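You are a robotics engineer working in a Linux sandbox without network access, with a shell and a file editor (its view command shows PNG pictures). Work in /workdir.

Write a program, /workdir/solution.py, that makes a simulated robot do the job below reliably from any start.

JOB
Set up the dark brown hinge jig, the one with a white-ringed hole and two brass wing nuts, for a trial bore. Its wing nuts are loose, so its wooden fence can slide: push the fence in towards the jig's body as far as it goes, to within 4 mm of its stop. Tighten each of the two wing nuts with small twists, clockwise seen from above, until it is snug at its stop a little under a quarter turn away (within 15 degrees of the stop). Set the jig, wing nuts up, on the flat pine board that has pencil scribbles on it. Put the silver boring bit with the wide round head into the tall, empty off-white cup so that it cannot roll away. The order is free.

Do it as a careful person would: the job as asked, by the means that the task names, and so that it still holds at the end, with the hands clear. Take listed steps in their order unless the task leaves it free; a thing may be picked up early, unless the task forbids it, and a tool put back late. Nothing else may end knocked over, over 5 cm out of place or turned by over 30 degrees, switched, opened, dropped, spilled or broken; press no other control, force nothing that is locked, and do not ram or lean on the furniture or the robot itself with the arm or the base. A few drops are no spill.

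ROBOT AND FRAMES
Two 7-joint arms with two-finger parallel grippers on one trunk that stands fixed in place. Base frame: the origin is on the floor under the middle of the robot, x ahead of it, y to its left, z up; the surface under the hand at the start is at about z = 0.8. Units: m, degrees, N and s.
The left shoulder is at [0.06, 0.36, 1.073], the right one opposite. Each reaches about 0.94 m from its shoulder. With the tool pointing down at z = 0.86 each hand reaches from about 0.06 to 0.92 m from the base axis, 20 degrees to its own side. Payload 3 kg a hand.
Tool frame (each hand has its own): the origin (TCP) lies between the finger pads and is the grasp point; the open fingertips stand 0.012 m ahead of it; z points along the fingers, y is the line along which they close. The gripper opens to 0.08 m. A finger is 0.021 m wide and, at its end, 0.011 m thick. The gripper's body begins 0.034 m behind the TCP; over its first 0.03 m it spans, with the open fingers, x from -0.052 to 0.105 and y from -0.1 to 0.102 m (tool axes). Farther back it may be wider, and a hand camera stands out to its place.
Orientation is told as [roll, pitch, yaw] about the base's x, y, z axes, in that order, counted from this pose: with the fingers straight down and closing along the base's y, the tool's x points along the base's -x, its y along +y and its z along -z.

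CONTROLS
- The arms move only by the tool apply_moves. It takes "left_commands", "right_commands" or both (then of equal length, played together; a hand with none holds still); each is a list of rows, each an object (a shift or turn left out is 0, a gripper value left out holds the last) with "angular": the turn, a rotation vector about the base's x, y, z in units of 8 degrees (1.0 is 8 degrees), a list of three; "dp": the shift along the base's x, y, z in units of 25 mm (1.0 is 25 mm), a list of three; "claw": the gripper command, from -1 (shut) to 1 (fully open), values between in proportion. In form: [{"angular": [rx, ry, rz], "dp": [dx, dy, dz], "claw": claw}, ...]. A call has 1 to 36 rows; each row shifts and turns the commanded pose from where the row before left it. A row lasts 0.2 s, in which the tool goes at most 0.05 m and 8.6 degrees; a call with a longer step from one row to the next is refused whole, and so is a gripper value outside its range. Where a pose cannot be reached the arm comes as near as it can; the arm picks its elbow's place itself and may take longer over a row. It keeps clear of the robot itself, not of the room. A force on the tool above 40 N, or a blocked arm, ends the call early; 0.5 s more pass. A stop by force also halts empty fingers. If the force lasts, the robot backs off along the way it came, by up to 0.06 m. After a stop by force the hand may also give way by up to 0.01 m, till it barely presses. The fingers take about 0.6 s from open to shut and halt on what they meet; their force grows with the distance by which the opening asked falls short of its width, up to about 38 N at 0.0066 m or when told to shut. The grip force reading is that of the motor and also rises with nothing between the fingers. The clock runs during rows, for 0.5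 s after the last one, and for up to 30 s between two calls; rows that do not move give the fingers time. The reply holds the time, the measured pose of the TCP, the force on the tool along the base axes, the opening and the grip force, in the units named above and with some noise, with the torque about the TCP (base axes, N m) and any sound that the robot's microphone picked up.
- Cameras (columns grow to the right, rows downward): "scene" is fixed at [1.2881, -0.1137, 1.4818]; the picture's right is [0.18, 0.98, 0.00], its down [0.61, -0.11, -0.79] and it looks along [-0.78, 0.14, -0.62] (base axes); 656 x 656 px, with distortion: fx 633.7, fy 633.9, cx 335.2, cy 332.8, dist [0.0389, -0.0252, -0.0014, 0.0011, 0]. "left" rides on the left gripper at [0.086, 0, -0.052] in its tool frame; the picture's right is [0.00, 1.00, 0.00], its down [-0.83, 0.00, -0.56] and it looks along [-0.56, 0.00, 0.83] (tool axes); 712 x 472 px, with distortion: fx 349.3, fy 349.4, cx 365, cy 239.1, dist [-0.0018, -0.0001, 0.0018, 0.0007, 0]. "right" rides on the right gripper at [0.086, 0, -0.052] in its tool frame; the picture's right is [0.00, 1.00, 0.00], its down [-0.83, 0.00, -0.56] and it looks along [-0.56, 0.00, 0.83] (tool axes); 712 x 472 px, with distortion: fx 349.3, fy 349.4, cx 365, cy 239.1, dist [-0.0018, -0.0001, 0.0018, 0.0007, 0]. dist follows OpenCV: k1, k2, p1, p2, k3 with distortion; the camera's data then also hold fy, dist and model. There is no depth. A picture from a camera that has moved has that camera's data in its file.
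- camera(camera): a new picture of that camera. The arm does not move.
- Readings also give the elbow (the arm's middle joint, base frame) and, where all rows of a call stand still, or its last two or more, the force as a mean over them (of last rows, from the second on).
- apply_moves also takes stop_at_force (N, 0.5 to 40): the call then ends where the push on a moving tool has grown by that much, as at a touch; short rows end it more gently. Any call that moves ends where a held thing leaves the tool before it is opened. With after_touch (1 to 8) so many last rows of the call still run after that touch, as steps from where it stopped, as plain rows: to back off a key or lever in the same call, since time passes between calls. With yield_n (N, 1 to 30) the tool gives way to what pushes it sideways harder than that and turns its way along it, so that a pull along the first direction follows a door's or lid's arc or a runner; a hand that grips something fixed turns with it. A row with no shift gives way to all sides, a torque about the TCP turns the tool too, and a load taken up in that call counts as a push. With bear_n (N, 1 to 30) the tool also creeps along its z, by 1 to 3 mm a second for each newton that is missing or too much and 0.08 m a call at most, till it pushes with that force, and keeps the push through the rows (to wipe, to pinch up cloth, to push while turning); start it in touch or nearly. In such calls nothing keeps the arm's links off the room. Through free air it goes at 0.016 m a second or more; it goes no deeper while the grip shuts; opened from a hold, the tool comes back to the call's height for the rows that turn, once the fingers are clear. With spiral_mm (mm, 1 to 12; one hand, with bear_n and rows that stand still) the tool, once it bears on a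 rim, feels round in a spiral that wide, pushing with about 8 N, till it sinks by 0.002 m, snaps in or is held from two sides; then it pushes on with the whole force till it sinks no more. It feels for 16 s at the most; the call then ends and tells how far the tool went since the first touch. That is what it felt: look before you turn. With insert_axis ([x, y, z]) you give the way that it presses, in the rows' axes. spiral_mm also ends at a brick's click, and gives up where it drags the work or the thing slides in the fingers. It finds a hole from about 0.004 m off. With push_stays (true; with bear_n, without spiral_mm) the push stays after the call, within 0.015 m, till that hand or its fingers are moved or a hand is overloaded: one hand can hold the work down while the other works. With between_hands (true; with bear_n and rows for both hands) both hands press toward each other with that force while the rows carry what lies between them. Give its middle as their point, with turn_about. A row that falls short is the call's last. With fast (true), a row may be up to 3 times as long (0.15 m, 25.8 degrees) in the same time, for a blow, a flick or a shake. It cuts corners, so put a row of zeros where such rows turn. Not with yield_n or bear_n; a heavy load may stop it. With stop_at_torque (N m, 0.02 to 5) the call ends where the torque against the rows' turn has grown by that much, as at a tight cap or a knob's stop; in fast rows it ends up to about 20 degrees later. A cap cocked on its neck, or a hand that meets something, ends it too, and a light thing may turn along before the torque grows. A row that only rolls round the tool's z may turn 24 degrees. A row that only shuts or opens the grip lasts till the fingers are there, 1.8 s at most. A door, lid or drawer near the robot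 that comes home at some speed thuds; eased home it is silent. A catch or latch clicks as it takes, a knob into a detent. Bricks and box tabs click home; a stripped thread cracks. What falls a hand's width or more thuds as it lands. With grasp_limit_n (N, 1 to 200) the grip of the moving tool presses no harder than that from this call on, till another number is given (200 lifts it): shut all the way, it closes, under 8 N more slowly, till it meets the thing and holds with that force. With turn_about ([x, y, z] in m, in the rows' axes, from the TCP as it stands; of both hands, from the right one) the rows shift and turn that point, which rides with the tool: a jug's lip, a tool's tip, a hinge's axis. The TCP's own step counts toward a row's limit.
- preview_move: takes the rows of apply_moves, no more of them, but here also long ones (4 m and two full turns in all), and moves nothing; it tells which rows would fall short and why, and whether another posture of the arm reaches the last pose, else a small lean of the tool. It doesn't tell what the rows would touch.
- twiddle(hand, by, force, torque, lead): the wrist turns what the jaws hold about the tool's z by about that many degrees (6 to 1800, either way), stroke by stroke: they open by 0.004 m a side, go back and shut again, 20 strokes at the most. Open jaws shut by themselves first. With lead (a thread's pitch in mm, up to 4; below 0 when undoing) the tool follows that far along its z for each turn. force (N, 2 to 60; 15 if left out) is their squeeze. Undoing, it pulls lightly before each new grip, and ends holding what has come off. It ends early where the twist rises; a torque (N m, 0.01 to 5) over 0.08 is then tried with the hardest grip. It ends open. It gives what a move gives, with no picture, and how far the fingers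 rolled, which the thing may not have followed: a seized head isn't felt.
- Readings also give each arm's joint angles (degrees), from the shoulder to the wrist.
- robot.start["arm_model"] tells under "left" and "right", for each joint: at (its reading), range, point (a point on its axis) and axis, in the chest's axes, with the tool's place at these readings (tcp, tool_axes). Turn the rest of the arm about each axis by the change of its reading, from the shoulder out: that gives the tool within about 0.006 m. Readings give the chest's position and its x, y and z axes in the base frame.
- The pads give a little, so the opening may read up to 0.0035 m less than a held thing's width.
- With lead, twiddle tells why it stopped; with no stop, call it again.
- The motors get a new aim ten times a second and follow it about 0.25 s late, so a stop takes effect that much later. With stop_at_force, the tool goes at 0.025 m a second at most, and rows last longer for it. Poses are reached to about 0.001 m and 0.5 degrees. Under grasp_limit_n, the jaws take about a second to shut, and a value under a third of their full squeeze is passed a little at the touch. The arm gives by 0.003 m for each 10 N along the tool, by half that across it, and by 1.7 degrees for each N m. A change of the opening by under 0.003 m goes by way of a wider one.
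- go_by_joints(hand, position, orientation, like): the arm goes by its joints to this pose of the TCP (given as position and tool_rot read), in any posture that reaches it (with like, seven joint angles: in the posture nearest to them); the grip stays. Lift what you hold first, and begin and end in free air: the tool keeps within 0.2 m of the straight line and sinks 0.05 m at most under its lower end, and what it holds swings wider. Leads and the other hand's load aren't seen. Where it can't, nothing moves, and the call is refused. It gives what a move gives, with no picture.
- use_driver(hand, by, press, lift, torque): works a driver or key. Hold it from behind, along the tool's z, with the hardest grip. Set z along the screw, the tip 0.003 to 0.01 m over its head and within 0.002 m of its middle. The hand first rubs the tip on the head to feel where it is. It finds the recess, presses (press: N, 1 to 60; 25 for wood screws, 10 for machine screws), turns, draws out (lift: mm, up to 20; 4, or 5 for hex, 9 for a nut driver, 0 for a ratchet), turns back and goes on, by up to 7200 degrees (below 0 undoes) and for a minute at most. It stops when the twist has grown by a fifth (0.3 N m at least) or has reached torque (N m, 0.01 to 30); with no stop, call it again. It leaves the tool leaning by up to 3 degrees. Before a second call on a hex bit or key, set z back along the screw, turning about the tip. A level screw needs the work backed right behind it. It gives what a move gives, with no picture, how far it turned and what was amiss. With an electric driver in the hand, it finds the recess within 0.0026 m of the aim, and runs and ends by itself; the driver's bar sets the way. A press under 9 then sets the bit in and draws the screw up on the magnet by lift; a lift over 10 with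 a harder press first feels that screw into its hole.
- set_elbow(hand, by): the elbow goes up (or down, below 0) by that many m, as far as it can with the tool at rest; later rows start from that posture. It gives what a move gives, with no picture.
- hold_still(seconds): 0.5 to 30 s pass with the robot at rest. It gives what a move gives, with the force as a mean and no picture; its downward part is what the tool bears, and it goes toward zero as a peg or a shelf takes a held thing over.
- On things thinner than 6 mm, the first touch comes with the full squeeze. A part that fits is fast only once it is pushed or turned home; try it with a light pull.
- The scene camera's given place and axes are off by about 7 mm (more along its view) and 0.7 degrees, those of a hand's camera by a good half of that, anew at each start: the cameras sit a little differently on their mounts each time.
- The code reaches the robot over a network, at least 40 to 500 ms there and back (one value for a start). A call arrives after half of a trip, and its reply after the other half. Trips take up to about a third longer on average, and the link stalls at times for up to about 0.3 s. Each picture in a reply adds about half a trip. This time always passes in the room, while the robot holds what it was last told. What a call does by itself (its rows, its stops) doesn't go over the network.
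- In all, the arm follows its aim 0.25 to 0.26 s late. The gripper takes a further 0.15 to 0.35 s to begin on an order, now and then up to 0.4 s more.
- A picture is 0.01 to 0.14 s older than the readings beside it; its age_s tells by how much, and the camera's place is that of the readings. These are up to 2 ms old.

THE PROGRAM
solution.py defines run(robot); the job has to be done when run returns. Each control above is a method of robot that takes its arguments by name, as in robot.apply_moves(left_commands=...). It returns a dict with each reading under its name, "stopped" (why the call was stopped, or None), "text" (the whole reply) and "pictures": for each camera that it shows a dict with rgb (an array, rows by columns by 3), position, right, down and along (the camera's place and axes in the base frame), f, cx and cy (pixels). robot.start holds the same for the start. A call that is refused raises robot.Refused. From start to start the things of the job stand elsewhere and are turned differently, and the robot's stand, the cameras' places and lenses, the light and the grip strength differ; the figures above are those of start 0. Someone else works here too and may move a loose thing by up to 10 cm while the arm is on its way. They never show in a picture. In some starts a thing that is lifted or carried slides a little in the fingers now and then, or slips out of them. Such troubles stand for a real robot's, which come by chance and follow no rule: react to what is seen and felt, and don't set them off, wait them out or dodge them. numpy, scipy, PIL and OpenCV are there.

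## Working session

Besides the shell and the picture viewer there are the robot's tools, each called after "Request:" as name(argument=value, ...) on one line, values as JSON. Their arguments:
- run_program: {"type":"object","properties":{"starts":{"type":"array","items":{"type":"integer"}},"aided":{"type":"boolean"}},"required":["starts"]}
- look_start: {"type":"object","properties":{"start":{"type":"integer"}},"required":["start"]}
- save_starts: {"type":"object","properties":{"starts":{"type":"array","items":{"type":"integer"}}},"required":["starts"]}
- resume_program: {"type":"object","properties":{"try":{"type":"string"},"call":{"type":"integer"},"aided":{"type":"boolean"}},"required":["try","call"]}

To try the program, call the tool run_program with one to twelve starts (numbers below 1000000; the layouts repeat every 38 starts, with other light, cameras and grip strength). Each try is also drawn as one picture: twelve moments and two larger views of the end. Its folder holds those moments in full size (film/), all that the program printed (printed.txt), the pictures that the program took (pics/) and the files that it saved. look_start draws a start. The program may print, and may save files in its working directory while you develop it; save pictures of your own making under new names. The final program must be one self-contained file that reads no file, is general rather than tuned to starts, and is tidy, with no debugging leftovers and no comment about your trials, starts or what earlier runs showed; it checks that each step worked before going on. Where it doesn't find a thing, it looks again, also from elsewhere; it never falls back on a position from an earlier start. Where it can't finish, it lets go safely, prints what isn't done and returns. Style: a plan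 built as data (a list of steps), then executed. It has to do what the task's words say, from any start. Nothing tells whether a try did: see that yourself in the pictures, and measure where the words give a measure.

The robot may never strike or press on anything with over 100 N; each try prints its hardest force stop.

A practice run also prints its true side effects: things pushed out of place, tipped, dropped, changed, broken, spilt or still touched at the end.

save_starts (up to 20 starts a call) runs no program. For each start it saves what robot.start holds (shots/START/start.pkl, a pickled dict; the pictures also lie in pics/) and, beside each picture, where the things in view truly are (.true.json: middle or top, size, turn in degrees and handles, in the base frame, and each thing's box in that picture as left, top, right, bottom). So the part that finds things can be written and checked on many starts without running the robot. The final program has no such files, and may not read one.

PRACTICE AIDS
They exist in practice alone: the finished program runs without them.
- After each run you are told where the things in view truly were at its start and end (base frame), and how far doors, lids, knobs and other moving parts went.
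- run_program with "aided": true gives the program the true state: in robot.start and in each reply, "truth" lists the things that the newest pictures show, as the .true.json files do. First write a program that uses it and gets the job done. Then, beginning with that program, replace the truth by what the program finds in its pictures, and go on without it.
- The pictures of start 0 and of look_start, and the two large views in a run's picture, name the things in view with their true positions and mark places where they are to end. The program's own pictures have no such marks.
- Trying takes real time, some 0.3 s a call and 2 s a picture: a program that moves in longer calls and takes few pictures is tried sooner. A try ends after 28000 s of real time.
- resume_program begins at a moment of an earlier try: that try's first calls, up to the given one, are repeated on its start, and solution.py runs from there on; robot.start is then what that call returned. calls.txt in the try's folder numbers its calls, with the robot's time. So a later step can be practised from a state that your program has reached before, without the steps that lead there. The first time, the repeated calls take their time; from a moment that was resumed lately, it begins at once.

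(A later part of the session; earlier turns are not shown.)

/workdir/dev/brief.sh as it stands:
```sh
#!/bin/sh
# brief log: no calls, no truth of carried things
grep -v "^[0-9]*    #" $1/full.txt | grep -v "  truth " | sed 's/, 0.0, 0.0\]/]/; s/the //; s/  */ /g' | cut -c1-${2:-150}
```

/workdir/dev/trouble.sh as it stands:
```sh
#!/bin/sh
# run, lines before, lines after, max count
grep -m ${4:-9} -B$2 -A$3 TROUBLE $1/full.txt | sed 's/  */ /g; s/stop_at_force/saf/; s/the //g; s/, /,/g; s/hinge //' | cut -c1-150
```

View /workdir/runs/034_start167/film.png

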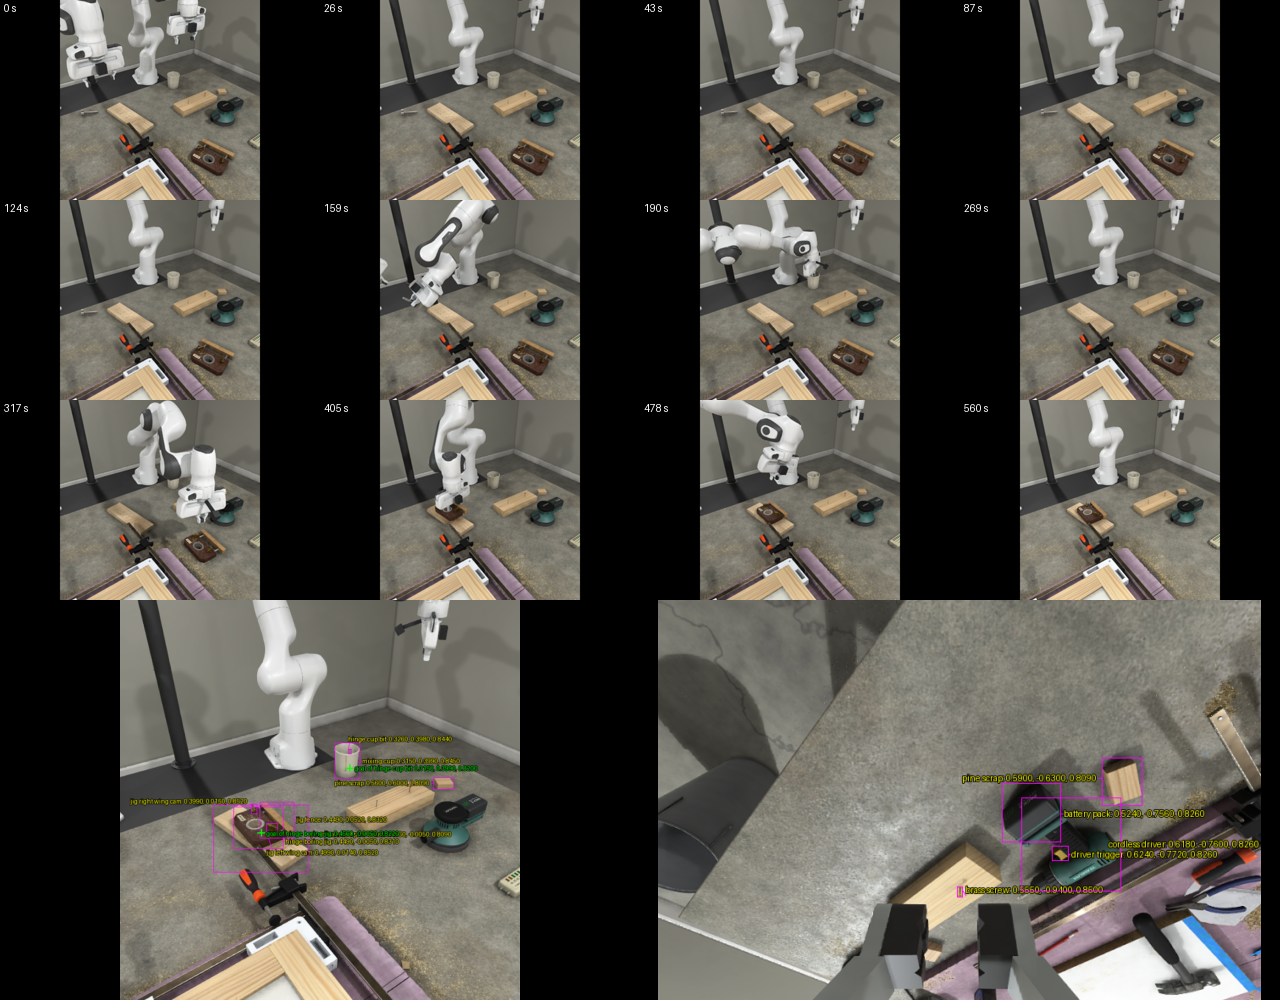

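Request:
run_program(starts=[173,177,178,179,180,182], aided=true)

```text
start 173: the program ran to its end; ended at 537 s after 231 calls; force stops 0; side effects: none; picture: runs/035_start173/film.png
truly, at the start (base frame, m): jig fence middle [0.618, -0.005, 0.813], slid to 0.02 (shut 0.0, open 0.02); jig right wing cam middle [0.645, -0.076, 0.833], turned to 80.0 degrees (shut 0.0, open 80.0); jig left wing cam middle [0.692, 0.012, 0.833], turned to 80.0 degrees (shut 0.0, open 80.0); hinge boring jig middle [0.685, -0.041, 0.812], turned -118.0 degrees; pencil-marked pine board middle [0.389, 0.131, 0.809], turned -163.0 degrees; hinge cup bit middle [0.334, -0.486, 0.818], turned -69.0 degrees; mixing cup middle [0.398, 0.445, 0.845], turned 38.0 degrees; left long clamp screw handle middle [0.701, -0.218, 0.852], turned to 0.0 degrees (shut -3888.0, open 216.0); copper nail middle [0.615, 0.34, 0.846], slid to 0.0 (shut -0.012, open 0.02); left long clamp clutch tab middle [0.739, -0.183, 0.853], turned to -0.0 degrees (shut 0.0, open 9.0); steel nail middle [0.615, 0.21, 0.846], slid to 0.0 (shut -0.012, open 0.02); sander switch middle [0.755, 0.309, 0.857], slid to 0.0 (shut 0.0, open 0.016); pine block with nails middle [0.615, 0.27, 0.819], turned -90.0 degrees; left long clamp sliding jaw middle [0.754, -0.166, 0.853], slid to 0.8765 (shut 0.068, open 1.0); battery pack middle [0.79, 0.383, 0.866], turned -90.0 degrees; cordless palm sander middle [0.79, 0.317, 0.855], turned -90.0 degrees
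truly, at the end (base frame, m): jig fence middle [0.385, 0.181, 0.832], slid to 0.0 (shut 0.0, open 0.02); jig right wing cam middle [0.341, 0.136, 0.852], turned to 3.6 degrees (shut 0.0, open 80.0); jig left wing cam middle [0.44, 0.151, 0.852], turned to 1.8 degrees (shut 0.0, open 80.0); hinge boring jig middle [0.394, 0.125, 0.831], turned -172.0 degrees; pencil-marked pine board middle [0.389, 0.131, 0.809], turned -163.0 degrees; hinge cup bit middle [0.4, 0.438, 0.844], turned -64.0 degrees; mixing cup middle [0.398, 0.445, 0.845], turned 38.0 degrees; battery pack middle [0.575, -0.856, 0.826], turned -90.0 degrees
truly, parts that move: jig fence slides from 0 (shut) to 20 (open) mm: 20 at the start, -0 to 20 on the way, 0 at the end; jig right wing cam turns from 0 (shut) to 80 (open) degrees: 80 at the start, 3.6 to 80 on the way, 3.6 at the end; jig left wing cam turns from 0 (shut) to 80 (open) degrees: 80 at the start, 1.8 to 80 on the way, 1.8 at the end; left long clamp screw handle turns from -3888 (shut) to 216 (open) degrees: 0 at the start, 0 to 0 on the way, 0 at the end; copper nail slides from -12 (shut) to 20 (open) mm: 0 at the start, 0 to 0 on the way, 0 at the end; left long clamp clutch tab turns from 0 (shut) to 9 (open) degrees: -0 at the start, -0 to -0 on the way, -0 at the end; steel nail slides from -12 (shut) to 20 (open) mm: 0 at the start, 0 to 0 on the way, 0 at the end; sander switch slides from 0 (shut) to 16 (open) mm: 0 at the start, 0 to 0 on the way, 0 at the end
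Done: the boring bit is in the cup; the jig is on the board with its fence in; the first wing nut is snug; the second wing nut is snug.
536 real 832 cpu 137

start 177: the program ran to its end; ended at 589 s after 249 calls; force stops 0; side effects: none; picture: runs/035_start177/film.png
truly, at the start (base frame, m): jig fence middle [0.75, 0.159, 0.813], slid to 0.02 (shut 0.0, open 0.02); jig right wing cam middle [0.684, 0.122, 0.833], turned to 80.0 degrees (shut 0.0, open 80.0); jig left wing cam middle [0.778, 0.088, 0.833], turned to 80.0 degrees (shut 0.0, open 80.0); hinge boring jig middle [0.724, 0.087, 0.812], turned 160.0 degrees; pencil-marked pine board middle [0.367, -0.077, 0.809], turned 52.0 degrees; hinge cup bit middle [0.366, -0.484, 0.818], turned -89.0 degrees; mixing cup middle [0.415, 0.483, 0.845], turned -111.0 degrees; copper nail middle [0.565, 0.34, 0.846], slid to 0.0 (shut -0.012, open 0.02); steel nail middle [0.565, 0.21, 0.846], slid to 0.0 (shut -0.012, open 0.02); left long clamp screw handle middle [0.651, -0.218, 0.852], turned to 0.0 degrees (shut -3888.0, open 216.0); pine block with nails middle [0.565, 0.27, 0.819], turned -90.0 degrees; left long clamp clutch tab middle [0.689, -0.183, 0.853], turned to -0.0 degrees (shut 0.0, open 9.0); left long clamp sliding jaw middle [0.703, -0.166, 0.853], slid to 0.8765 (shut 0.068, open 1.0); sander switch middle [0.705, 0.309, 0.857], slid to 0.0 (shut 0.0, open 0.016); left long clamp swivel pad middle [0.758, -0.224, 0.852], slid to 0.0 (shut -0.027, open 0.002); battery pack middle [0.74, 0.383, 0.866], turned -90.0 degrees
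truly, at the end (base frame, m): jig fence middle [0.33, -0.045, 0.832], slid to 0.0 (shut 0.0, open 0.02); jig right wing cam middle [0.32, -0.107, 0.852], turned to 2.1 degrees (shut 0.0, open 80.0); jig left wing cam middle [0.392, -0.037, 0.852], turned to 2.1 degrees (shut 0.0, open 80.0); hinge boring jig middle [0.369, -0.085, 0.831], turned -136.0 degrees; pencil-marked pine board middle [0.367, -0.077, 0.809], turned 52.0 degrees; hinge cup bit middle [0.419, 0.478, 0.844], turned -59.0 degrees; mixing cup middle [0.415, 0.483, 0.845], turned -111.0 degrees; battery pack middle [0.524, -0.856, 0.826], turned -90.0 degrees; pine scrap middle [0.59, -0.73, 0.809], turned -20.0 degrees
truly, parts that move: jig fence slides from 0 (shut) to 20 (open) mm: 20 at the start, -0 to 20 on the way, 0 at the end; jig right wing cam turns from 0 (shut) to 80 (open) degrees: 80 at the start, 2.1 to 80 on the way, 2.1 at the end; jig left wing cam turns from 0 (shut) to 80 (open) degrees: 80 at the start, 2.1 to 80 on the way, 2.1 at the end; copper nail slides from -12 (shut) to 20 (open) mm: 0 at the start, 0 to 0 on the way, 0 at the end; steel nail slides from -12 (shut) to 20 (open) mm: 0 at the start, 0 to 0 on the way, 0 at the end; left long clamp screw handle turns from -3888 (shut) to 216 (open) degrees: 0 at the start, 0 to 0 on the way, 0 at the end; left long clamp clutch tab turns from 0 (shut) to 9 (open) degrees: -0 at the start, -0 to -0 on the way, -0 at the end; left long clamp sliding jaw slides from 68 (shut) to 1000 (open) mm: 876.5 at the start, 876.5 to 876.5 on the way, 876.5 at the end
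Done: the boring bit is in the cup; the jig is on the board with its fence in; the first wing nut is snug; the second wing nut is snug.
589 real 858 cpu 155

start 178: the program ran to its end; ended at 575 s after 246 calls; force stops 0; side effects: none; picture: runs/035_start178/film.png
truly, at the start (base frame, m): jig fence middle [0.872, -0.035, 0.813], slid to 0.02 (shut 0.0, open 0.02); jig right wing cam middle [0.817, 0.017, 0.833], turned to 80.0 degrees (shut 0.0, open 80.0); jig left wing cam middle [0.813, -0.083, 0.833], turned to 80.0 degrees (shut 0.0, open 80.0); hinge boring jig middle [0.796, -0.032, 0.812], turned 88.0 degrees; pencil-marked pine board middle [0.356, -0.042, 0.809], turned -114.0 degrees; hinge cup bit middle [0.327, -0.518, 0.818], turned -166.0 degrees; mixing cup middle [0.402, 0.323, 0.845], turned -31.0 degrees; left long clamp screw handle middle [0.701, -0.268, 0.852], turned to 0.0 degrees (shut -3888.0, open 216.0); steel nail middle [0.615, 0.16, 0.846], slid to 0.0 (shut -0.012, open 0.02); left long clamp clutch tab middle [0.739, -0.233, 0.853], turned to -0.0 degrees (shut 0.0, open 9.0); left long clamp sliding jaw middle [0.754, -0.216, 0.853], slid to 0.8765 (shut 0.068, open 1.0); copper nail middle [0.615, 0.29, 0.846], slid to 0.0 (shut -0.012, open 0.02); pine block with nails middle [0.615, 0.22, 0.819], turned -90.0 degrees; left long clamp swivel pad middle [0.808, -0.274, 0.852], slid to 0.0 (shut -0.027, open 0.002); sander switch middle [0.755, 0.259, 0.857], slid to 0.0 (shut 0.0, open 0.016); right long clamp screw handle middle [0.706, -0.577, 0.852], turned to -0.0 degrees (shut -3024.0, open 1080.0)
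truly, at the end (base frame, m): jig fence middle [0.396, -0.067, 0.832], slid to 0.0 (shut 0.0, open 0.02); jig right wing cam middle [0.398, -0.004, 0.852], turned to 6.9 degrees (shut 0.0, open 80.0); jig left wing cam middle [0.335, -0.082, 0.852], turned to 5.0 degrees (shut 0.0, open 80.0); hinge boring jig middle [0.352, -0.031, 0.831], turned 51.0 degrees; pencil-marked pine board middle [0.356, -0.042, 0.809], turned -114.0 degrees; hinge cup bit middle [0.4, 0.318, 0.844], turned -97.0 degrees; mixing cup middle [0.402, 0.323, 0.845], turned -31.0 degrees
truly, parts that move: jig fence slides from 0 (shut) to 20 (open) mm: 20 at the start, -0 to 20 on the way, 0 at the end; jig right wing cam turns from 0 (shut) to 80 (open) degrees: 80 at the start, 6.9 to 80 on the way, 6.9 at the end; jig left wing cam turns from 0 (shut) to 80 (open) degrees: 80 at the start, 5 to 80 on the way, 5 at the end; left long clamp screw handle turns from -3888 (shut) to 216 (open) degrees: 0 at the start, 0 to 0 on the way, 0 at the end; steel nail slides from -12 (shut) to 20 (open) mm: 0 at the start, 0 to 0 on the way, 0 at the end; left long clamp clutch tab turns from 0 (shut) to 9 (open) degrees: -0 at the start, -0 to -0 on the way, -0 at the end; left long clamp sliding jaw slides from 68 (shut) to 1000 (open) mm: 876.5 at the start, 876.5 to 876.5 on the way, 876.5 at the end; copper nail slides from -12 (shut) to 20 (open) mm: 0 at the start, 0 to 0 on the way, 0 at the end
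Done: the boring bit is in the cup; the jig is on the board with its fence in; the first wing nut is snug; the second wing nut is snug.
575 real 890 cpu 160

start 179: the program ran to its end; ended at 757 s after 299 calls; force stops 0; side effects: none; picture: runs/035_start179/film.png
truly, at the start (base frame, m): jig fence middle [0.878, 0.375, 0.813], slid to 0.02 (shut 0.0, open 0.02); jig right wing cam middle [0.82, 0.325, 0.833], turned to 80.0 degrees (shut 0.0, open 80.0); jig left wing cam middle [0.919, 0.311, 0.833], turned to 80.0 degrees (shut 0.0, open 80.0); hinge boring jig middle [0.867, 0.299, 0.812], turned 172.0 degrees; pencil-marked pine board middle [0.425, -0.013, 0.809], turned -97.0 degrees; hinge cup bit middle [0.258, -0.173, 0.818], turned -38.0 degrees; mixing cup middle [0.367, 0.574, 0.845], turned -65.0 degrees; steel nail middle [0.565, 0.41, 0.846], slid to 0.0 (shut -0.012, open 0.02); copper nail middle [0.565, 0.54, 0.846], slid to 0.0 (shut -0.012, open 0.02); pine block with nails middle [0.565, 0.47, 0.819], turned -90.0 degrees; left long clamp screw handle middle [0.651, -0.018, 0.852], turned to 0.0 degrees (shut -3888.0, open 216.0); sander switch middle [0.705, 0.509, 0.857], slid to 0.0 (shut 0.0, open 0.016); left long clamp clutch tab middle [0.689, 0.017, 0.853], turned to -0.0 degrees (shut 0.0, open 9.0); left long clamp sliding jaw middle [0.704, 0.034, 0.853], slid to 0.8765 (shut 0.068, open 1.0); cordless palm sander middle [0.74, 0.516, 0.855], turned -90.0 degrees; battery pack middle [0.74, 0.583, 0.866], turned -90.0 degrees
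truly, at the end (base frame, m): jig fence middle [0.477, -0.023, 0.832], slid to 0.0 (shut 0.0, open 0.02); jig right wing cam middle [0.46, 0.037, 0.852], turned to 6.8 degrees (shut 0.0, open 80.0); jig left wing cam middle [0.424, -0.057, 0.852], turned to 3.6 degrees (shut 0.0, open 80.0); hinge boring jig middle [0.424, -0.003, 0.831], turned 69.0 degrees; pencil-marked pine board middle [0.425, -0.013, 0.809], turned -97.0 degrees; hinge cup bit middle [0.367, 0.566, 0.844], turned -89.0 degrees; mixing cup middle [0.367, 0.574, 0.845], turned -65.0 degrees; battery pack middle [0.524, -0.656, 0.826], turned -90.0 degrees; brass screw middle [0.555, -0.84, 0.85], turned to 0.0 degrees (shut -1800.0, open 2520.0); pine scrap middle [0.56, 0.7, 0.809], turned -120.0 degrees; copper nail middle [0.565, 0.54, 0.846], slid to 0.0 (shut -0.012, open 0.02); driver trigger middle [0.624, -0.672, 0.826], slid to -0.0 (shut 0.0, open 0.008); cordless driver middle [0.618, -0.66, 0.826], turned -90.0 degrees; pine block with screws middle [0.555, -0.9, 0.819], turned -90.0 degrees
truly, parts that move: jig fence slides from 0 (shut) to 20 (open) mm: 20 at the start, -0 to 20 on the way, 0 at the end; jig right wing cam turns from 0 (shut) to 80 (open) degrees: 80 at the start, 6.8 to 80 on the way, 6.8 at the end; jig left wing cam turns from 0 (shut) to 80 (open) degrees: 80 at the start, 3.6 to 80 on the way, 3.6 at the end; steel nail slides from -12 (shut) to 20 (open) mm: 0 at the start, 0 to 0 on the way, 0 at the end; copper nail slides from -12 (shut) to 20 (open) mm: 0 at the start, 0 to 0 on the way, 0 at the end; left long clamp screw handle turns from -3888 (shut) to 216 (open) degrees: 0 at the start, 0 to 0 on the way, 0 at the end; sander switch slides from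 0 (shut) to 16 (open) mm: 0 at the start, 0 to 0 on the way, 0 at the end; left long clamp clutch tab turns from 0 (shut) to 9 (open) degrees: -0 at the start, -0 to -0 on the way, -0 at the end
Setback: the hinge jig slipped out of the left hand.
Done: the boring bit is in the cup; the jig is on the board with its fence in; the first wing nut is snug; the second wing nut is snug.
756 real 984 cpu 201

start 180: the program ran to its end; ended at 476 s after 227 calls; force stops 0; side effects: none; picture: runs/035_start180/film.png
truly, at the start (base frame, m): jig fence middle [0.822, -0.046, 0.813], slid to 0.02 (shut 0.0, open 0.02); jig right wing cam middle [0.747, -0.056, 0.833], turned to 80.0 degrees (shut 0.0, open 80.0); jig left wing cam middle [0.822, -0.122, 0.833], turned to 80.0 degrees (shut 0.0, open 80.0); hinge boring jig middle [0.772, -0.103, 0.812], turned 139.0 degrees; pencil-marked pine board middle [0.459, -0.296, 0.809], turned -6.0 degrees; hinge cup bit middle [0.256, -0.652, 0.818], turned -128.0 degrees; mixing cup middle [0.344, -0.127, 0.845], turned 105.0 degrees; sander switch middle [0.705, 0.109, 0.857], slid to 0.0 (shut 0.0, open 0.016); battery pack middle [0.74, 0.183, 0.866], turned -90.0 degrees; cordless palm sander middle [0.74, 0.117, 0.855], turned -90.0 degrees; copper nail middle [0.565, 0.14, 0.846], slid to 0.0 (shut -0.012, open 0.02); steel nail middle [0.565, 0.01, 0.846], slid to 0.0 (shut -0.012, open 0.02); pine block with nails middle [0.565, 0.07, 0.819], turned -90.0 degrees; left long clamp screw handle middle [0.651, -0.418, 0.852], turned to 0.0 degrees (shut -3888.0, open 216.0); sander pad middle [0.74, 0.1, 0.808], turned to 0.0 degrees (shut 0.0, open 360.0); left long clamp clutch tab middle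 [0.689, -0.383, 0.853], turned to -0.0 degrees (shut 0.0, open 9.0)
truly, at the end (base frame, m): jig fence middle [0.473, -0.246, 0.832], slid to 0.0 (shut 0.0, open 0.02); jig right wing cam middle [0.417, -0.274, 0.852], turned to 0.1 degrees (shut 0.0, open 80.0); jig left wing cam middle [0.516, -0.291, 0.852], turned to 1.4 degrees (shut 0.0, open 80.0); hinge boring jig middle [0.463, -0.301, 0.831], turned 170.0 degrees; pencil-marked pine board middle [0.459, -0.296, 0.809], turned -6.0 degrees; hinge cup bit middle [0.339, -0.13, 0.844], turned -146.0 degrees; mixing cup middle [0.344, -0.127, 0.845], turned 105.0 degrees; right long clamp screw handle middle [0.656, -0.727, 0.852], turned to -0.0 degrees (shut -3024.0, open 1080.0)
truly, parts that move: jig fence slides from 0 (shut) to 20 (open) mm: 20 at the start, -0 to 20 on the way, 0 at the end; jig right wing cam turns from 0 (shut) to 80 (open) degrees: 80 at the start, 0.1 to 80 on the way, 0.1 at the end; jig left wing cam turns from 0 (shut) to 80 (open) degrees: 80 at the start, 1.4 to 80 on the way, 1.4 at the end; sander switch slides from 0 (shut) to 16 (open) mm: 0 at the start, 0 to 0 on the way, 0 at the end; copper nail slides from -12 (shut) to 20 (open) mm: 0 at the start, 0 to 0 on the way, 0 at the end; steel nail slides from -12 (shut) to 20 (open) mm: 0 at the start, 0 to 0 on the way, 0 at the end; left long clamp screw handle turns from -3888 (shut) to 216 (open) degrees: 0 at the start, 0 to 0 on the way, 0 at the end; sander pad turns from 0 (shut) to 360 (open) degrees: 0 at the start, 0 to 0 on the way, 0 at the end
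Done: the boring bit is in the cup; the jig is on the board with its fence in; the first wing nut is snug; the second wing nut is snug.
476 real 774 cpu 135

start 182: the program ran to its end; ended at 531 s after 229 calls; force stops 0; side effects: none; picture: runs/035_start182/film.png
truly, at the start (base frame, m): jig fence middle [0.615, 0.094, 0.813], slid to 0.02 (shut 0.0, open 0.02); jig right wing cam middle [0.656, 0.03, 0.833], turned to 80.0 degrees (shut 0.0, open 80.0); jig left wing cam middle [0.684, 0.126, 0.833], turned to 80.0 degrees (shut 0.0, open 80.0); hinge boring jig middle [0.688, 0.072, 0.812], turned -107.0 degrees; pencil-marked pine board middle [0.364, -0.105, 0.809], turned 108.0 degrees; hinge cup bit middle [0.507, -0.072, 0.818], turned 118.0 degrees; mixing cup middle [0.317, 0.464, 0.845], turned 65.0 degrees; left long clamp screw handle middle [0.701, -0.168, 0.852], turned to 0.0 degrees (shut -3888.0, open 216.0); copper nail middle [0.615, 0.39, 0.846], slid to 0.0 (shut -0.012, open 0.02); left long clamp clutch tab middle [0.739, -0.133, 0.853], turned to -0.0 degrees (shut 0.0, open 9.0); left long clamp sliding jaw middle [0.754, -0.116, 0.853], slid to 0.8765 (shut 0.068, open 1.0); steel nail middle [0.615, 0.26, 0.846], slid to 0.0 (shut -0.012, open 0.02); pine block with nails middle [0.615, 0.32, 0.819], turned -90.0 degrees; sander switch middle [0.755, 0.359, 0.857], slid to 0.0 (shut 0.0, open 0.016); left long clamp swivel pad middle [0.808, -0.174, 0.852], slid to 0.0 (shut -0.027, open 0.002); battery pack middle [0.79, 0.433, 0.866], turned -90.0 degrees
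truly, at the end (base frame, m): jig fence middle [0.416, -0.091, 0.832], slid to 0.0 (shut 0.0, open 0.02); jig right wing cam middle [0.371, -0.048, 0.852], turned to 2.7 degrees (shut 0.0, open 80.0); jig left wing cam middle [0.388, -0.146, 0.852], turned to 2.9 degrees (shut 0.0, open 80.0); hinge boring jig middle [0.36, -0.1, 0.831], turned 100.0 degrees; pencil-marked pine board middle [0.364, -0.105, 0.809], turned 108.0 degrees; hinge cup bit middle [0.311, 0.463, 0.844], turned 114.0 degrees; mixing cup middle [0.318, 0.464, 0.845], turned 64.0 degrees; battery pack middle [0.574, -0.806, 0.826], turned -90.0 degrees
truly, parts that move: jig fence slides from 0 (shut) to 20 (open) mm: 20 at the start, -0 to 20 on the way, 0 at the end; jig right wing cam turns from 0 (shut) to 80 (open) degrees: 80 at the start, 2.7 to 80 on the way, 2.7 at the end; jig left wing cam turns from 0 (shut) to 80 (open) degrees: 80 at the start, 2.9 to 80 on the way, 2.9 at the end; left long clamp screw handle turns from -3888 (shut) to 216 (open) degrees: 0 at the start, 0 to 0 on the way, 0 at the end; copper nail slides from -12 (shut) to 20 (open) mm: 0 at the start, 0 to 0 on the way, 0 at the end; left long clamp clutch tab turns from 0 (shut) to 9 (open) degrees: -0 at the start, -0 to -0 on the way, -0 at the end; left long clamp sliding jaw slides from 68 (shut) to 1000 (open) mm: 876.5 at the start, 876.5 to 876.5 on the way, 876.5 at the end; steel nail slides from -12 (shut) to 20 (open) mm: 0 at the start, 0 to 0 on the way, 0 at the end
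Done: the boring bit is in the cup; the jig is on the board with its fence in; the first wing nut is snug; the second wing nut is snug.
531 real 839 cpu 133
```

```bash
cd /workdir && sh dev/trouble.sh runs/035_start179 8 14 2; sh dev/brief.sh runs/035_start179 130 | tail -42
```

```text
485 #189 apply l 3 {'saf': 8} [0.8546,0.2959,0.8187] [0.0,0.0,165.0] F [0.2,0.0,-0.6] o 0.0633 
487 #190 apply l 1 [0.8546,0.2958,0.8188] [0.0,0.1,165.0] F [-1.5,-0.3,3.1] o 0.0537 
487 ACTION set_jig_on_board
487 choose scribbled board [39] of (54,) 0.45 first 2.34
490 truth boring jig [0.843,0.256,0.812] 165.0 -> [0.844,0.256,0.856] 165.0 0
490 #191 apply l 9 {'saf': 14} [0.8554,0.2958,0.8634] [-0.1,0.0,165.0] F [-0.2,1.1,-4.6] o 0.0537 
503 truth boring jig [0.844,0.256,0.856] 165.0 -> [0.628,0.151,0.812] -147.0 0
503 #192 apply l 32 {'saf': 10} [0.5858,0.1768,0.8638] [0.1,0.0,-143.4] F [0.1,-0.5,0.2] o 0.0 stopped in row 18 (left hand): held thing left tool; co
503 TROUBLE jig slipped out of left hand
505 #193 apply l 1 [0.586,0.1767,0.8639] [0.1,0.0,-143.4] F [0.6,-0.3,0.6] o 0.0061 
507 #194 apply l 7 [0.5855,0.1764,0.9145] [0.1,0.0,-143.4] F [0.3,0.4,1.1] o 0.0061 
509 #195 apply l 3 [0.5864,0.1752,0.9709] [0.1,0.1,-143.4] F [-0.4,0.3,-0.5] o 0.0061 
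510 #196 go_by l 0 [0.5839,0.1769,1.0204] [0.1,9.9,-149.9] F [0.9,-0.4,-0.1] o 0.0061 
514 #199 go_by l 0 [0.5328,0.1144,1.0031] [-17.8,26.1,-179.9] F [0.5,1.1,-0.6] o 0.0061 
519 #202 go_by l 0 [0.521,0.1258,1.0036] [18.1,25.9,-90.0] F [0.4,-0.8,-0.2] o 0.0061 
520 see jig 0.72 [0.628,0.15,0.8,212.965,0.0,0.0] gap 0.0000 wings [81.0,80.0] true [-0.0,80.0,80.0] err [-0.4 -1.3 -0. ] -0.0
520 ACTION slide_jig_clear
520 choose jig [0] of (169,) 0.18 first 0.18
520 ACTION push_fence_in
520 choose jig [0,1,0] of (2,2,1) 0.18 first 0.18
536 #205 apply l 1 [0.5209,0.1258,1.0037] [18.1,25.9,-90.1] F [0.2,-0.5,-0.4] o 0.0624 
540 #206 go_by l 0 [0.6104,0.1776,0.9799] [8.1,0.1,32.9] F [-0.5,-0.4,0.0] o 0.0624 
541 #207 apply l 3 [0.6108,0.1776,0.93] [8.1,0.0,32.8] F [-0.4,0.2,0.6] o 0.0624 
264 ACTION lower_bit_into_cup
264 choose tall cup [5] of (60,) 0.15 first 0.17
269 glance tall cup 0.41 moved 0.9 err [ 0.8 -0.6 -0. ] 0.0
296 see tall cup 0.70 [0.369, 0.573, 0.8, -1.336] clutter 0.529 err [ 1.5 -0.7 -0. ] 0.0
319 see hinge jig 0.66 [0.867, 0.298, 0.8, 171.839] gap 0.0195 wings [80.0, 80.0] true [0.02, 80.0, 80.0] err [-0.2 -0.9 -0. ] -0.
319 ACTION slide_jig_clear
348 see scribbled board 0.74 [0.427, -0.013, 0.8, 83.175] err [ 1.5 -0.3 -0. ] 0.2
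348 choose hinge jig [115] of (169,) 1.39 first 24.27
348 choose hinge jig [0, 0, 61] of (2, 2, 96) 0.36 first inf
378 glance hinge jig 0.60 moved 0.9 err [-0.9 -1.5 -0. ] -0.3
407 see hinge jig 0.67 [0.849, 0.262, 0.8, 166.607] gap 0.0195 wings [80.0, 80.0] true [0.02, 80.0, 80.0] err [ 0.2 -1.2 -0. ] -0.
407 choose hinge jig [113] of (169,) 1.13 first 3.24
407 choose hinge jig [0, 0, 45] of (2, 2, 96) 0.18 first 0.54
422 glance hinge jig 0.57 moved 1.1 err [-0.7 -0.5 -0. ] -0.4
446 see hinge jig 0.69 [0.839, 0.241, 0.8, 165.026] gap 0.0200 wings [80.0, 80.0] true [0.02, 80.0, 80.0] err [-0.3 -0.7 -0. ] 0.0
446 choose hinge jig [0] of (169,) 0.35 first 0.35
446 ACTION push_fence_in
446 choose hinge jig [0, 0, 0] of (2, 2, 1) 0.34 first 0.34
471 glance hinge jig 0.56 moved 0.8 err [-1.1 -0.4 -0. ] -0.0
487 ACTION set_jig_on_board
487 choose scribbled board [39] of (54,) 0.45 first 2.34
503 TROUBLE hinge jig slipped out of the left hand
520 see hinge jig 0.72 [0.628, 0.15, 0.8, 212.965] gap 0.0000 wings [81.0, 80.0] true [-0.0, 80.0, 80.0] err [-0.4 -1.3 -0. ] -0.0
520 ACTION slide_jig_clear
520 choose hinge jig [0] of (169,) 0.18 first 0.18
520 ACTION push_fence_in
520 choose hinge jig [0, 1, 0] of (2, 2, 1) 0.18 first 0.18
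542 glance hinge jig 0.61 moved 2.4 err [ 1.5 0.2 -0. ] 0.0
560 ACTION set_jig_on_board
560 choose scribbled board [12] of (54,) 0.26 first 0.97
582 glance scribbled board 0.41 moved 3.1 err [-1.6 -0.3 -0. ] 1.1
608 see hinge jig 0.69 [0.422, -0.012, 0.819, 83.284] gap 0.0000 wings [79.0, 80.0] true [-0.0, 80.0, 80.0] err [ 1. -1.1 0. ] 0.3
608 ACTION tighten
608 choose wing nut [1, 0] of (2, 2) 0.12 first 1.03
630 glance hinge jig 0.64 moved 0.2 err [ 0.8 -1.1 0. ] 0.1
670 see hinge jig 0.69 [0.429, -0.01, 0.819, 78.128] gap 0.0000 wings [3.0, 80.0] true [0.0, 3.6, 80.0] err [ 0.7 -0.8 0. ] 0.1
670 ACTION tighten
670 choose wing nut [1, 0] of (2, 2) 0.18 first inf
691 glance hinge jig 0.63 moved 0.8 err [-0.1 -0.6 0. ] -0.0
732 see hinge jig 0.73 [0.425, -0.003, 0.819, 69.409] gap 0.0000 wings [4.0, 6.0] true [0.0, 3.6, 6.8] err [ 1.4 -0. 0. ] 0.4
753 see tall cup 0.70 [0.369, 0.573, 0.8, -2.117] clutter 0.574 err [ 1.6 -1.1 -0. ] 0.0
756 real 984 cpu 201
```

Request:
run_program(starts=[184,185,186,188,189], aided=true)

```text
start 184: the program ran to its end; ended at 584 s after 269 calls; force stops 0; side effects: none; picture: runs/036_start184/film.png
truly, at the start (base frame, m): jig fence middle [0.704, -0.111, 0.813], slid to 0.02 (shut 0.0, open 0.02); jig right wing cam middle [0.712, -0.187, 0.833], turned to 80.0 degrees (shut 0.0, open 80.0); jig left wing cam middle [0.78, -0.113, 0.833], turned to 80.0 degrees (shut 0.0, open 80.0); hinge boring jig middle [0.76, -0.162, 0.812], turned -132.0 degrees; pencil-marked pine board middle [0.566, 0.037, 0.809], turned -82.0 degrees; hinge cup bit middle [0.609, -0.201, 0.818], turned 163.0 degrees; mixing cup middle [0.41, 0.197, 0.845], turned -168.0 degrees; copper nail middle [0.715, 0.19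, 0.846], slid to 0.0 (shut -0.012, open 0.02); steel nail middle [0.715, 0.06, 0.846], slid to 0.0 (shut -0.012, open 0.02); pine block with nails middle [0.715, 0.12, 0.819], turned -90.0 degrees; pine scrap middle [0.71, 0.35, 0.809], turned -120.0 degrees; left long clamp screw handle middle [0.801, -0.368, 0.852], turned to 0.0 degrees (shut -3888.0, open 216.0); sander switch middle [0.855, 0.159, 0.857], slid to 0.0 (shut 0.0, open 0.016); battery pack middle [0.89, 0.233, 0.866], turned -90.0 degrees; left long clamp clutch tab middle [0.839, -0.333, 0.853], turned to -0.0 degrees (shut 0.0, open 9.0); cordless palm sander middle [0.89, 0.167, 0.855], turned -90.0 degrees
truly, at the end (base frame, m): jig fence middle [0.52, 0.038, 0.832], slid to 0.0 (shut 0.0, open 0.02); jig right wing cam middle [0.555, -0.014, 0.852], turned to 2.6 degrees (shut 0.0, open 80.0); jig left wing cam middle [0.559, 0.086, 0.852], turned to 4.1 degrees (shut 0.0, open 80.0); hinge boring jig middle [0.576, 0.035, 0.831], turned -92.0 degrees; pencil-marked pine board middle [0.566, 0.037, 0.809], turned -82.0 degrees; hinge cup bit middle [0.407, 0.194, 0.844], turned -120.0 degrees; mixing cup middle [0.41, 0.197, 0.845], turned -169.0 degrees
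truly, parts that move: jig fence slides from 0 (shut) to 20 (open) mm: 20 at the start, -0 to 20 on the way, 0 at the end; jig right wing cam turns from 0 (shut) to 80 (open) degrees: 80 at the start, 2.6 to 80 on the way, 2.6 at the end; jig left wing cam turns from 0 (shut) to 80 (open) degrees: 80 at the start, 4.1 to 80 on the way, 4.1 at the end; copper nail slides from -12 (shut) to 20 (open) mm: 0 at the start, 0 to 0 on the way, 0 at the end; steel nail slides from -12 (shut) to 20 (open) mm: 0 at the start, 0 to 0 on the way, 0 at the end; left long clamp screw handle turns from -3888 (shut) to 216 (open) degrees: 0 at the start, 0 to 0 on the way, 0 at the end; sander switch slides from 0 (shut) to 16 (open) mm: 0 at the start, 0 to 0 on the way, 0 at the end; left long clamp clutch tab turns from 0 (shut) to 9 (open) degrees: -0 at the start, -0 to -0 on the way, -0 at the end
Setback: the other hand lost what it held.
Done: the boring bit is in the cup; the jig is on the board with its fence in; the first wing nut is snug; the second wing nut is snug.
584 real 804 cpu 190

start 185: the program ran to its end; ended at 773 s after 319 calls; force stops 0; side effects: none; picture: runs/036_start185/film.png
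truly, at the start (base frame, m): jig fence middle [0.921, 0.309, 0.813], slid to 0.02 (shut 0.0, open 0.02); jig right wing cam middle [0.867, 0.256, 0.833], turned to 80.0 degrees (shut 0.0, open 80.0); jig left wing cam middle [0.967, 0.248, 0.833], turned to 80.0 degrees (shut 0.0, open 80.0); hinge boring jig middle [0.915, 0.233, 0.812], turned 175.0 degrees; pencil-marked pine board middle [0.388, -0.065, 0.809], turned 146.0 degrees; hinge cup bit middle [0.378, -0.364, 0.818], turned 35.0 degrees; mixing cup middle [0.388, 0.618, 0.845], turned 139.0 degrees; left long clamp clutch tab middle [0.689, -0.083, 0.853], turned to -0.0 degrees (shut 0.0, open 9.0); left long clamp sliding jaw middle [0.704, -0.066, 0.853], slid to 0.8765 (shut 0.068, open 1.0); left long clamp screw handle middle [0.651, -0.118, 0.852], turned to 0.0 degrees (shut -3888.0, open 216.0); left long clamp swivel pad middle [0.758, -0.124, 0.852], slid to 0.0 (shut -0.027, open 0.002); steel nail middle [0.565, 0.31, 0.846], slid to 0.0 (shut -0.012, open 0.02); copper nail middle [0.565, 0.44, 0.846], slid to 0.0 (shut -0.012, open 0.02); corner block middle [0.834, -0.134, 0.838], turned -90.0 degrees; pine block with nails middle [0.565, 0.37, 0.819], turned -90.0 degrees; sander switch middle [0.705, 0.409, 0.857], slid to 0.0 (shut 0.0, open 0.016)
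truly, at the end (base frame, m): jig fence middle [0.421, -0.022, 0.832], slid to 0.0 (shut 0.0, open 0.02); jig right wing cam middle [0.359, -0.019, 0.852], turned to 0.9 degrees (shut 0.0, open 80.0); jig left wing cam middle [0.437, -0.082, 0.852], turned to 1.8 degrees (shut 0.0, open 80.0); hinge boring jig middle [0.386, -0.065, 0.831], turned 141.0 degrees; pencil-marked pine board middle [0.388, -0.065, 0.809], turned 146.0 degrees; hinge cup bit middle [0.388, 0.612, 0.844], turned -90.0 degrees; mixing cup middle [0.388, 0.618, 0.845], turned 139.0 degrees; battery pack middle [0.524, -0.756, 0.826], turned -90.0 degrees; pine scrap middle [0.56, 0.6, 0.809], turned -120.0 degrees; pine scrap middle [0.59, -0.63, 0.809], turned -20.0 degrees; driver trigger middle [0.624, -0.772, 0.826], slid to -0.0 (shut 0.0, open 0.008); brass screw middle [0.555, -0.94, 0.85], turned to 0.0 degrees (shut -1800.0, open 2520.0); cordless driver middle [0.618, -0.76, 0.826], turned -90.0 degrees
truly, parts that move: jig fence slides from 0 (shut) to 20 (open) mm: 20 at the start, -0 to 20 on the way, 0 at the end; jig right wing cam turns from 0 (shut) to 80 (open) degrees: 80 at the start, 0.9 to 80 on the way, 0.9 at the end; jig left wing cam turns from 0 (shut) to 80 (open) degrees: 80 at the start, 1.8 to 80 on the way, 1.8 at the end; left long clamp clutch tab turns from 0 (shut) to 9 (open) degrees: -0 at the start, -0 to -0 on the way, -0 at the end; left long clamp sliding jaw slides from 68 (shut) to 1000 (open) mm: 876.5 at the start, 876.5 to 876.5 on the way, 876.5 at the end; left long clamp screw handle turns from -3888 (shut) to 216 (open) degrees: 0 at the start, 0 to 0 on the way, 0 at the end; left long clamp swivel pad slides from -27 (shut) to 2 (open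) mm: 0 at the start, 0 to 0 on the way, 0 at the end; steel nail slides from -12 (shut) to 20 (open) mm: 0 at the start, 0 to 0 on the way, 0 at the end
Setback: the boring bit is no longer where it was seen.
Setback: the boring bit is no longer where it was seen.
Setback: the fingers are 0 mm apart, so they do not hold the boring bit.
Done: the boring bit is in the cup; the jig is on the board with its fence in; the first wing nut is snug; the second wing nut is snug.
773 real 1072 cpu 252

start 186: the program ran to its end; ended at 808 s after 305 calls; force stops 0; side effects: none; picture: runs/036_start186/film.png
truly, at the start (base frame, m): jig fence middle [0.762, -0.029, 0.813], slid to 0.02 (shut 0.0, open 0.02); jig right wing cam middle [0.687, -0.043, 0.833], turned to 80.0 degrees (shut 0.0, open 80.0); jig left wing cam middle [0.766, -0.105, 0.833], turned to 80.0 degrees (shut 0.0, open 80.0); hinge boring jig middle [0.715, -0.089, 0.812], turned 142.0 degrees; pencil-marked pine board middle [0.317, 0.073, 0.809], turned -63.0 degrees; hinge cup bit middle [0.446, -0.351, 0.818], turned 147.0 degrees; mixing cup middle [0.304, 0.279, 0.845], turned 0.0 degrees; copper nail middle [0.565, 0.24, 0.846], slid to 0.0 (shut -0.012, open 0.02); steel nail middle [0.565, 0.11, 0.846], slid to 0.0 (shut -0.012, open 0.02); pine block with nails middle [0.565, 0.17, 0.819], turned -90.0 degrees; sander switch middle [0.705, 0.209, 0.857], slid to 0.0 (shut 0.0, open 0.016); battery pack middle [0.74, 0.283, 0.866], turned -90.0 degrees; cordless palm sander middle [0.74, 0.217, 0.855], turned -90.0 degrees; left long clamp screw handle middle [0.651, -0.318, 0.852], turned to 0.0 degrees (shut -3888.0, open 216.0); pine scrap middle [0.56,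 0.4, 0.809], turned -120.0 degrees; sander pad middle [0.74, 0.2, 0.808], turned to 0.0 degrees (shut 0.0, open 360.0)
truly, at the end (base frame, m): jig fence middle [0.365, 0.091, 0.832], slid to 0.0 (shut 0.0, open 0.02); jig right wing cam middle [0.313, 0.124, 0.852], turned to 2.0 degrees (shut 0.0, open 80.0); jig left wing cam middle [0.348, 0.031, 0.852], turned to 2.1 degrees (shut 0.0, open 80.0); hinge boring jig middle [0.313, 0.071, 0.831], turned 111.0 degrees; pencil-marked pine board middle [0.317, 0.073, 0.809], turned -63.0 degrees; hinge cup bit middle [0.302, 0.273, 0.844], turned -127.0 degrees; mixing cup middle [0.304, 0.279, 0.845], turned -1.0 degrees; pine scrap middle [0.59, -0.83, 0.809], turned -20.0 degrees; right long clamp screw handle middle [0.656, -0.627, 0.852], turned to -0.0 degrees (shut -3024.0, open 1080.0)
truly, parts that move: jig fence slides from 0 (shut) to 20 (open) mm: 20 at the start, -0 to 20 on the way, 0 at the end; jig right wing cam turns from 0 (shut) to 80 (open) degrees: 80 at the start, 2 to 80 on the way, 2 at the end; jig left wing cam turns from 0 (shut) to 80 (open) degrees: 80 at the start, 2.1 to 80 on the way, 2.1 at the end; copper nail slides from -12 (shut) to 20 (open) mm: 0 at the start, 0 to 0 on the way, 0 at the end; steel nail slides from -12 (shut) to 20 (open) mm: 0 at the start, 0 to 0 on the way, 0 at the end; sander switch slides from 0 (shut) to 16 (open) mm: 0 at the start, 0 to 0 on the way, 0 at the end; left long clamp screw handle turns from -3888 (shut) to 216 (open) degrees: 0 at the start, 0 to 0 on the way, 0 at the end; sander pad turns from 0 (shut) to 360 (open) degrees: 0 at the start, 0 to 0 on the way, 0 at the end
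Done: the boring bit is in the cup; the jig is on the board with its fence in; the first wing nut is snug; the second wing nut is snug.
808 real 1017 cpu 234

start 188: the program ran to its end; ended at 1363 s after 647 calls; force stops 0; side effects: none; picture: runs/036_start188/film.png
truly, at the start (base frame, m): jig fence middle [0.848, 0.044, 0.813], slid to 0.02 (shut 0.0, open 0.02); jig right wing cam middle [0.861, 0.119, 0.833], turned to 80.0 degrees (shut 0.0, open 80.0); jig left wing cam middle [0.775, 0.067, 0.833], turned to 80.0 degrees (shut 0.0, open 80.0); hinge boring jig middle [0.808, 0.109, 0.812], turned 31.0 degrees; pencil-marked pine board middle [0.504, -0.105, 0.809], turned 110.0 degrees; hinge cup bit middle [0.366, -0.132, 0.818], turned 117.0 degrees; mixing cup middle [0.375, 0.39, 0.845], turned -150.0 degrees; left long clamp screw handle middle [0.651, -0.168, 0.852], turned to 0.0 degrees (shut -3888.0, open 216.0); left long clamp clutch tab middle [0.689, -0.133, 0.853], turned to -0.0 degrees (shut 0.0, open 9.0); left long clamp sliding jaw middle [0.704, -0.116, 0.853], slid to 0.8765 (shut 0.068, open 1.0); left long clamp swivel pad middle [0.758, -0.174, 0.852], slid to 0.0 (shut -0.027, open 0.002); corner block middle [0.834, -0.184, 0.838], turned -90.0 degrees; copper nail middle [0.565, 0.39, 0.846], slid to 0.0 (shut -0.012, open 0.02); steel nail middle [0.565, 0.26, 0.846], slid to 0.0 (shut -0.012, open 0.02); pine block with nails middle [0.565, 0.32, 0.819], turned -90.0 degrees; sander switch middle [0.705, 0.359, 0.857], slid to 0.0 (shut 0.0, open 0.016)
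truly, at the end (base frame, m): jig fence middle [0.426, -0.061, 0.832], slid to 0.0 (shut 0.0, open 0.02); jig right wing cam middle [0.469, -0.106, 0.852], turned to 4.7 degrees (shut 0.0, open 80.0); jig left wing cam middle [0.457, -0.007, 0.852], turned to 5.7 degrees (shut 0.0, open 80.0); hinge boring jig middle [0.481, -0.054, 0.831], turned -83.0 degrees; pencil-marked pine board middle [0.504, -0.105, 0.809], turned 110.0 degrees; hinge cup bit middle [0.522, 0.188, 0.834], turned 43.0 degrees; mixing cup middle [0.375, 0.39, 0.845], turned -150.0 degrees; battery pack middle [0.524, -0.806, 0.826], turned -90.0 degrees; pine scrap middle [0.59, -0.68, 0.809], turned -20.0 degrees; pine scrap middle [0.56, 0.55, 0.809], turned -120.0 degrees
truly, parts that move: jig fence slides from 0 (shut) to 20 (open) mm: 20 at the start, -0 to 20 on the way, 0 at the end; jig right wing cam turns from 0 (shut) to 80 (open) degrees: 80 at the start, 4.7 to 80 on the way, 4.7 at the end; jig left wing cam turns from 0 (shut) to 80 (open) degrees: 80 at the start, 5.7 to 80 on the way, 5.7 at the end; left long clamp screw handle turns from -3888 (shut) to 216 (open) degrees: 0 at the start, 0 to 0 on the way, -0 at the end; left long clamp clutch tab turns from 0 (shut) to 9 (open) degrees: -0 at the start, -0 to -0 on the way, -0 at the end; left long clamp sliding jaw slides from 68 (shut) to 1000 (open) mm: 876.5 at the start, 876.5 to 876.5 on the way, 876.5 at the end; left long clamp swivel pad slides from -27 (shut) to 2 (open) mm: 0 at the start, 0 to 0 on the way, 0 at the end; copper nail slides from -12 (shut) to 20 (open) mm: 0 at the start, 0 to 0 on the way, 0 at the end
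Setback: the fingers are 0 mm apart, so they do not hold the boring bit.
Setback: the boring bit slipped out of the left hand.
Setback: the boring bit is nowhere to be seen.
Setback: the jig did not come down on the board.
Setback: the jig did not come down on the board.
Setback: the boring bit is nowhere to be seen.
Not done: the boring bit is in the cup.
1363 real 1835 cpu 433

start 189: the program ran to its end; ended at 753 s after 311 calls; force stops 0; side effects: none; picture: runs/036_start189/film.png
truly, at the start (base frame, m): jig fence middle [0.91, 0.142, 0.813], slid to 0.02 (shut 0.0, open 0.02); jig right wing cam middle [0.886, 0.214, 0.833], turned to 80.0 degrees (shut 0.0, open 80.0); jig left wing cam middle [0.835, 0.128, 0.833], turned to 80.0 degrees (shut 0.0, open 80.0); hinge boring jig middle [0.844, 0.181, 0.812], turned 59.0 degrees; pencil-marked pine board middle [0.437, 0.177, 0.809], turned -99.0 degrees; hinge cup bit middle [0.341, -0.27, 0.818], turned -71.0 degrees; mixing cup middle [0.289, 0.296, 0.845], turned 7.0 degrees; steel nail middle [0.565, 0.31, 0.846], slid to 0.0 (shut -0.012, open 0.02); left long clamp screw handle middle [0.651, -0.118, 0.852], turned to 0.0 degrees (shut -3888.0, open 216.0); left long clamp clutch tab middle [0.689, -0.083, 0.853], turned to -0.0 degrees (shut 0.0, open 9.0); left long clamp sliding jaw middle [0.704, -0.066, 0.853], slid to 0.8765 (shut 0.068, open 1.0); pine block with nails middle [0.565, 0.37, 0.819], turned -90.0 degrees; copper nail middle [0.565, 0.44, 0.846], slid to 0.0 (shut -0.012, open 0.02); left long clamp swivel pad middle [0.758, -0.124, 0.852], slid to 0.0 (shut -0.027, open 0.002); sander switch middle [0.705, 0.409, 0.857], slid to 0.0 (shut 0.0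, open 0.016); cordless palm sander middle [0.74, 0.416, 0.855], turned -90.0 degrees
truly, at the end (base frame, m): jig fence middle [0.39, 0.188, 0.832], slid to 0.0 (shut 0.0, open 0.02); jig right wing cam middle [0.41, 0.129, 0.852], turned to 2.6 degrees (shut 0.0, open 80.0); jig left wing cam middle [0.441, 0.224, 0.852], turned to 3.8 degrees (shut 0.0, open 80.0); hinge boring jig middle [0.444, 0.171, 0.831], turned -108.0 degrees; pencil-marked pine board middle [0.437, 0.177, 0.809], turned -99.0 degrees; hinge cup bit middle [0.287, 0.302, 0.844], turned 113.0 degrees; mixing cup middle [0.289, 0.296, 0.845], turned 7.0 degrees; battery pack middle [0.524, -0.756, 0.826], turned -90.0 degrees; pine scrap middle [0.56, 0.6, 0.809], turned -120.0 degrees; pine scrap middle [0.59, -0.63, 0.809], turned -20.0 degrees; driver trigger middle [0.624, -0.772, 0.826], slid to -0.0 (shut 0.0, open 0.008); brass screw middle [0.555, -0.94, 0.85], turned to 0.0 degrees (shut -1800.0, open 2520.0); cordless driver middle [0.618, -0.76, 0.826], turned -90.0 degrees
truly, parts that move: jig fence slides from 0 (shut) to 20 (open) mm: 20 at the start, -0 to 20 on the way, 0 at the end; jig right wing cam turns from 0 (shut) to 80 (open) degrees: 80 at the start, 2.6 to 80 on the way, 2.6 at the end; jig left wing cam turns from 0 (shut) to 80 (open) degrees: 80 at the start, 3.8 to 80 on the way, 3.8 at the end; steel nail slides from -12 (shut) to 20 (open) mm: 0 at the start, 0 to 0 on the way, 0 at the end; left long clamp screw handle turns from -3888 (shut) to 216 (open) degrees: 0 at the start, 0 to 0 on the way, 0 at the end; left long clamp clutch tab turns from 0 (shut) to 9 (open) degrees: -0 at the start, -0 to -0 on the way, -0 at the end; left long clamp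 sliding jaw slides from 68 (shut) to 1000 (open) mm: 876.5 at the start, 876.5 to 876.5 on the way, 876.5 at the end; copper nail slides from -12 (shut) to 20 (open) mm: 0 at the start, 0 to 0 on the way, 0 at the end
Setback: the boring bit slipped out of the left hand.
Setback: the boring bit slipped out of the right hand.
Done: the boring bit is in the cup; the jig is on the board with its fence in; the first wing nut is snug; the second wing nut is snug.
753 real 1014 cpu 219
```

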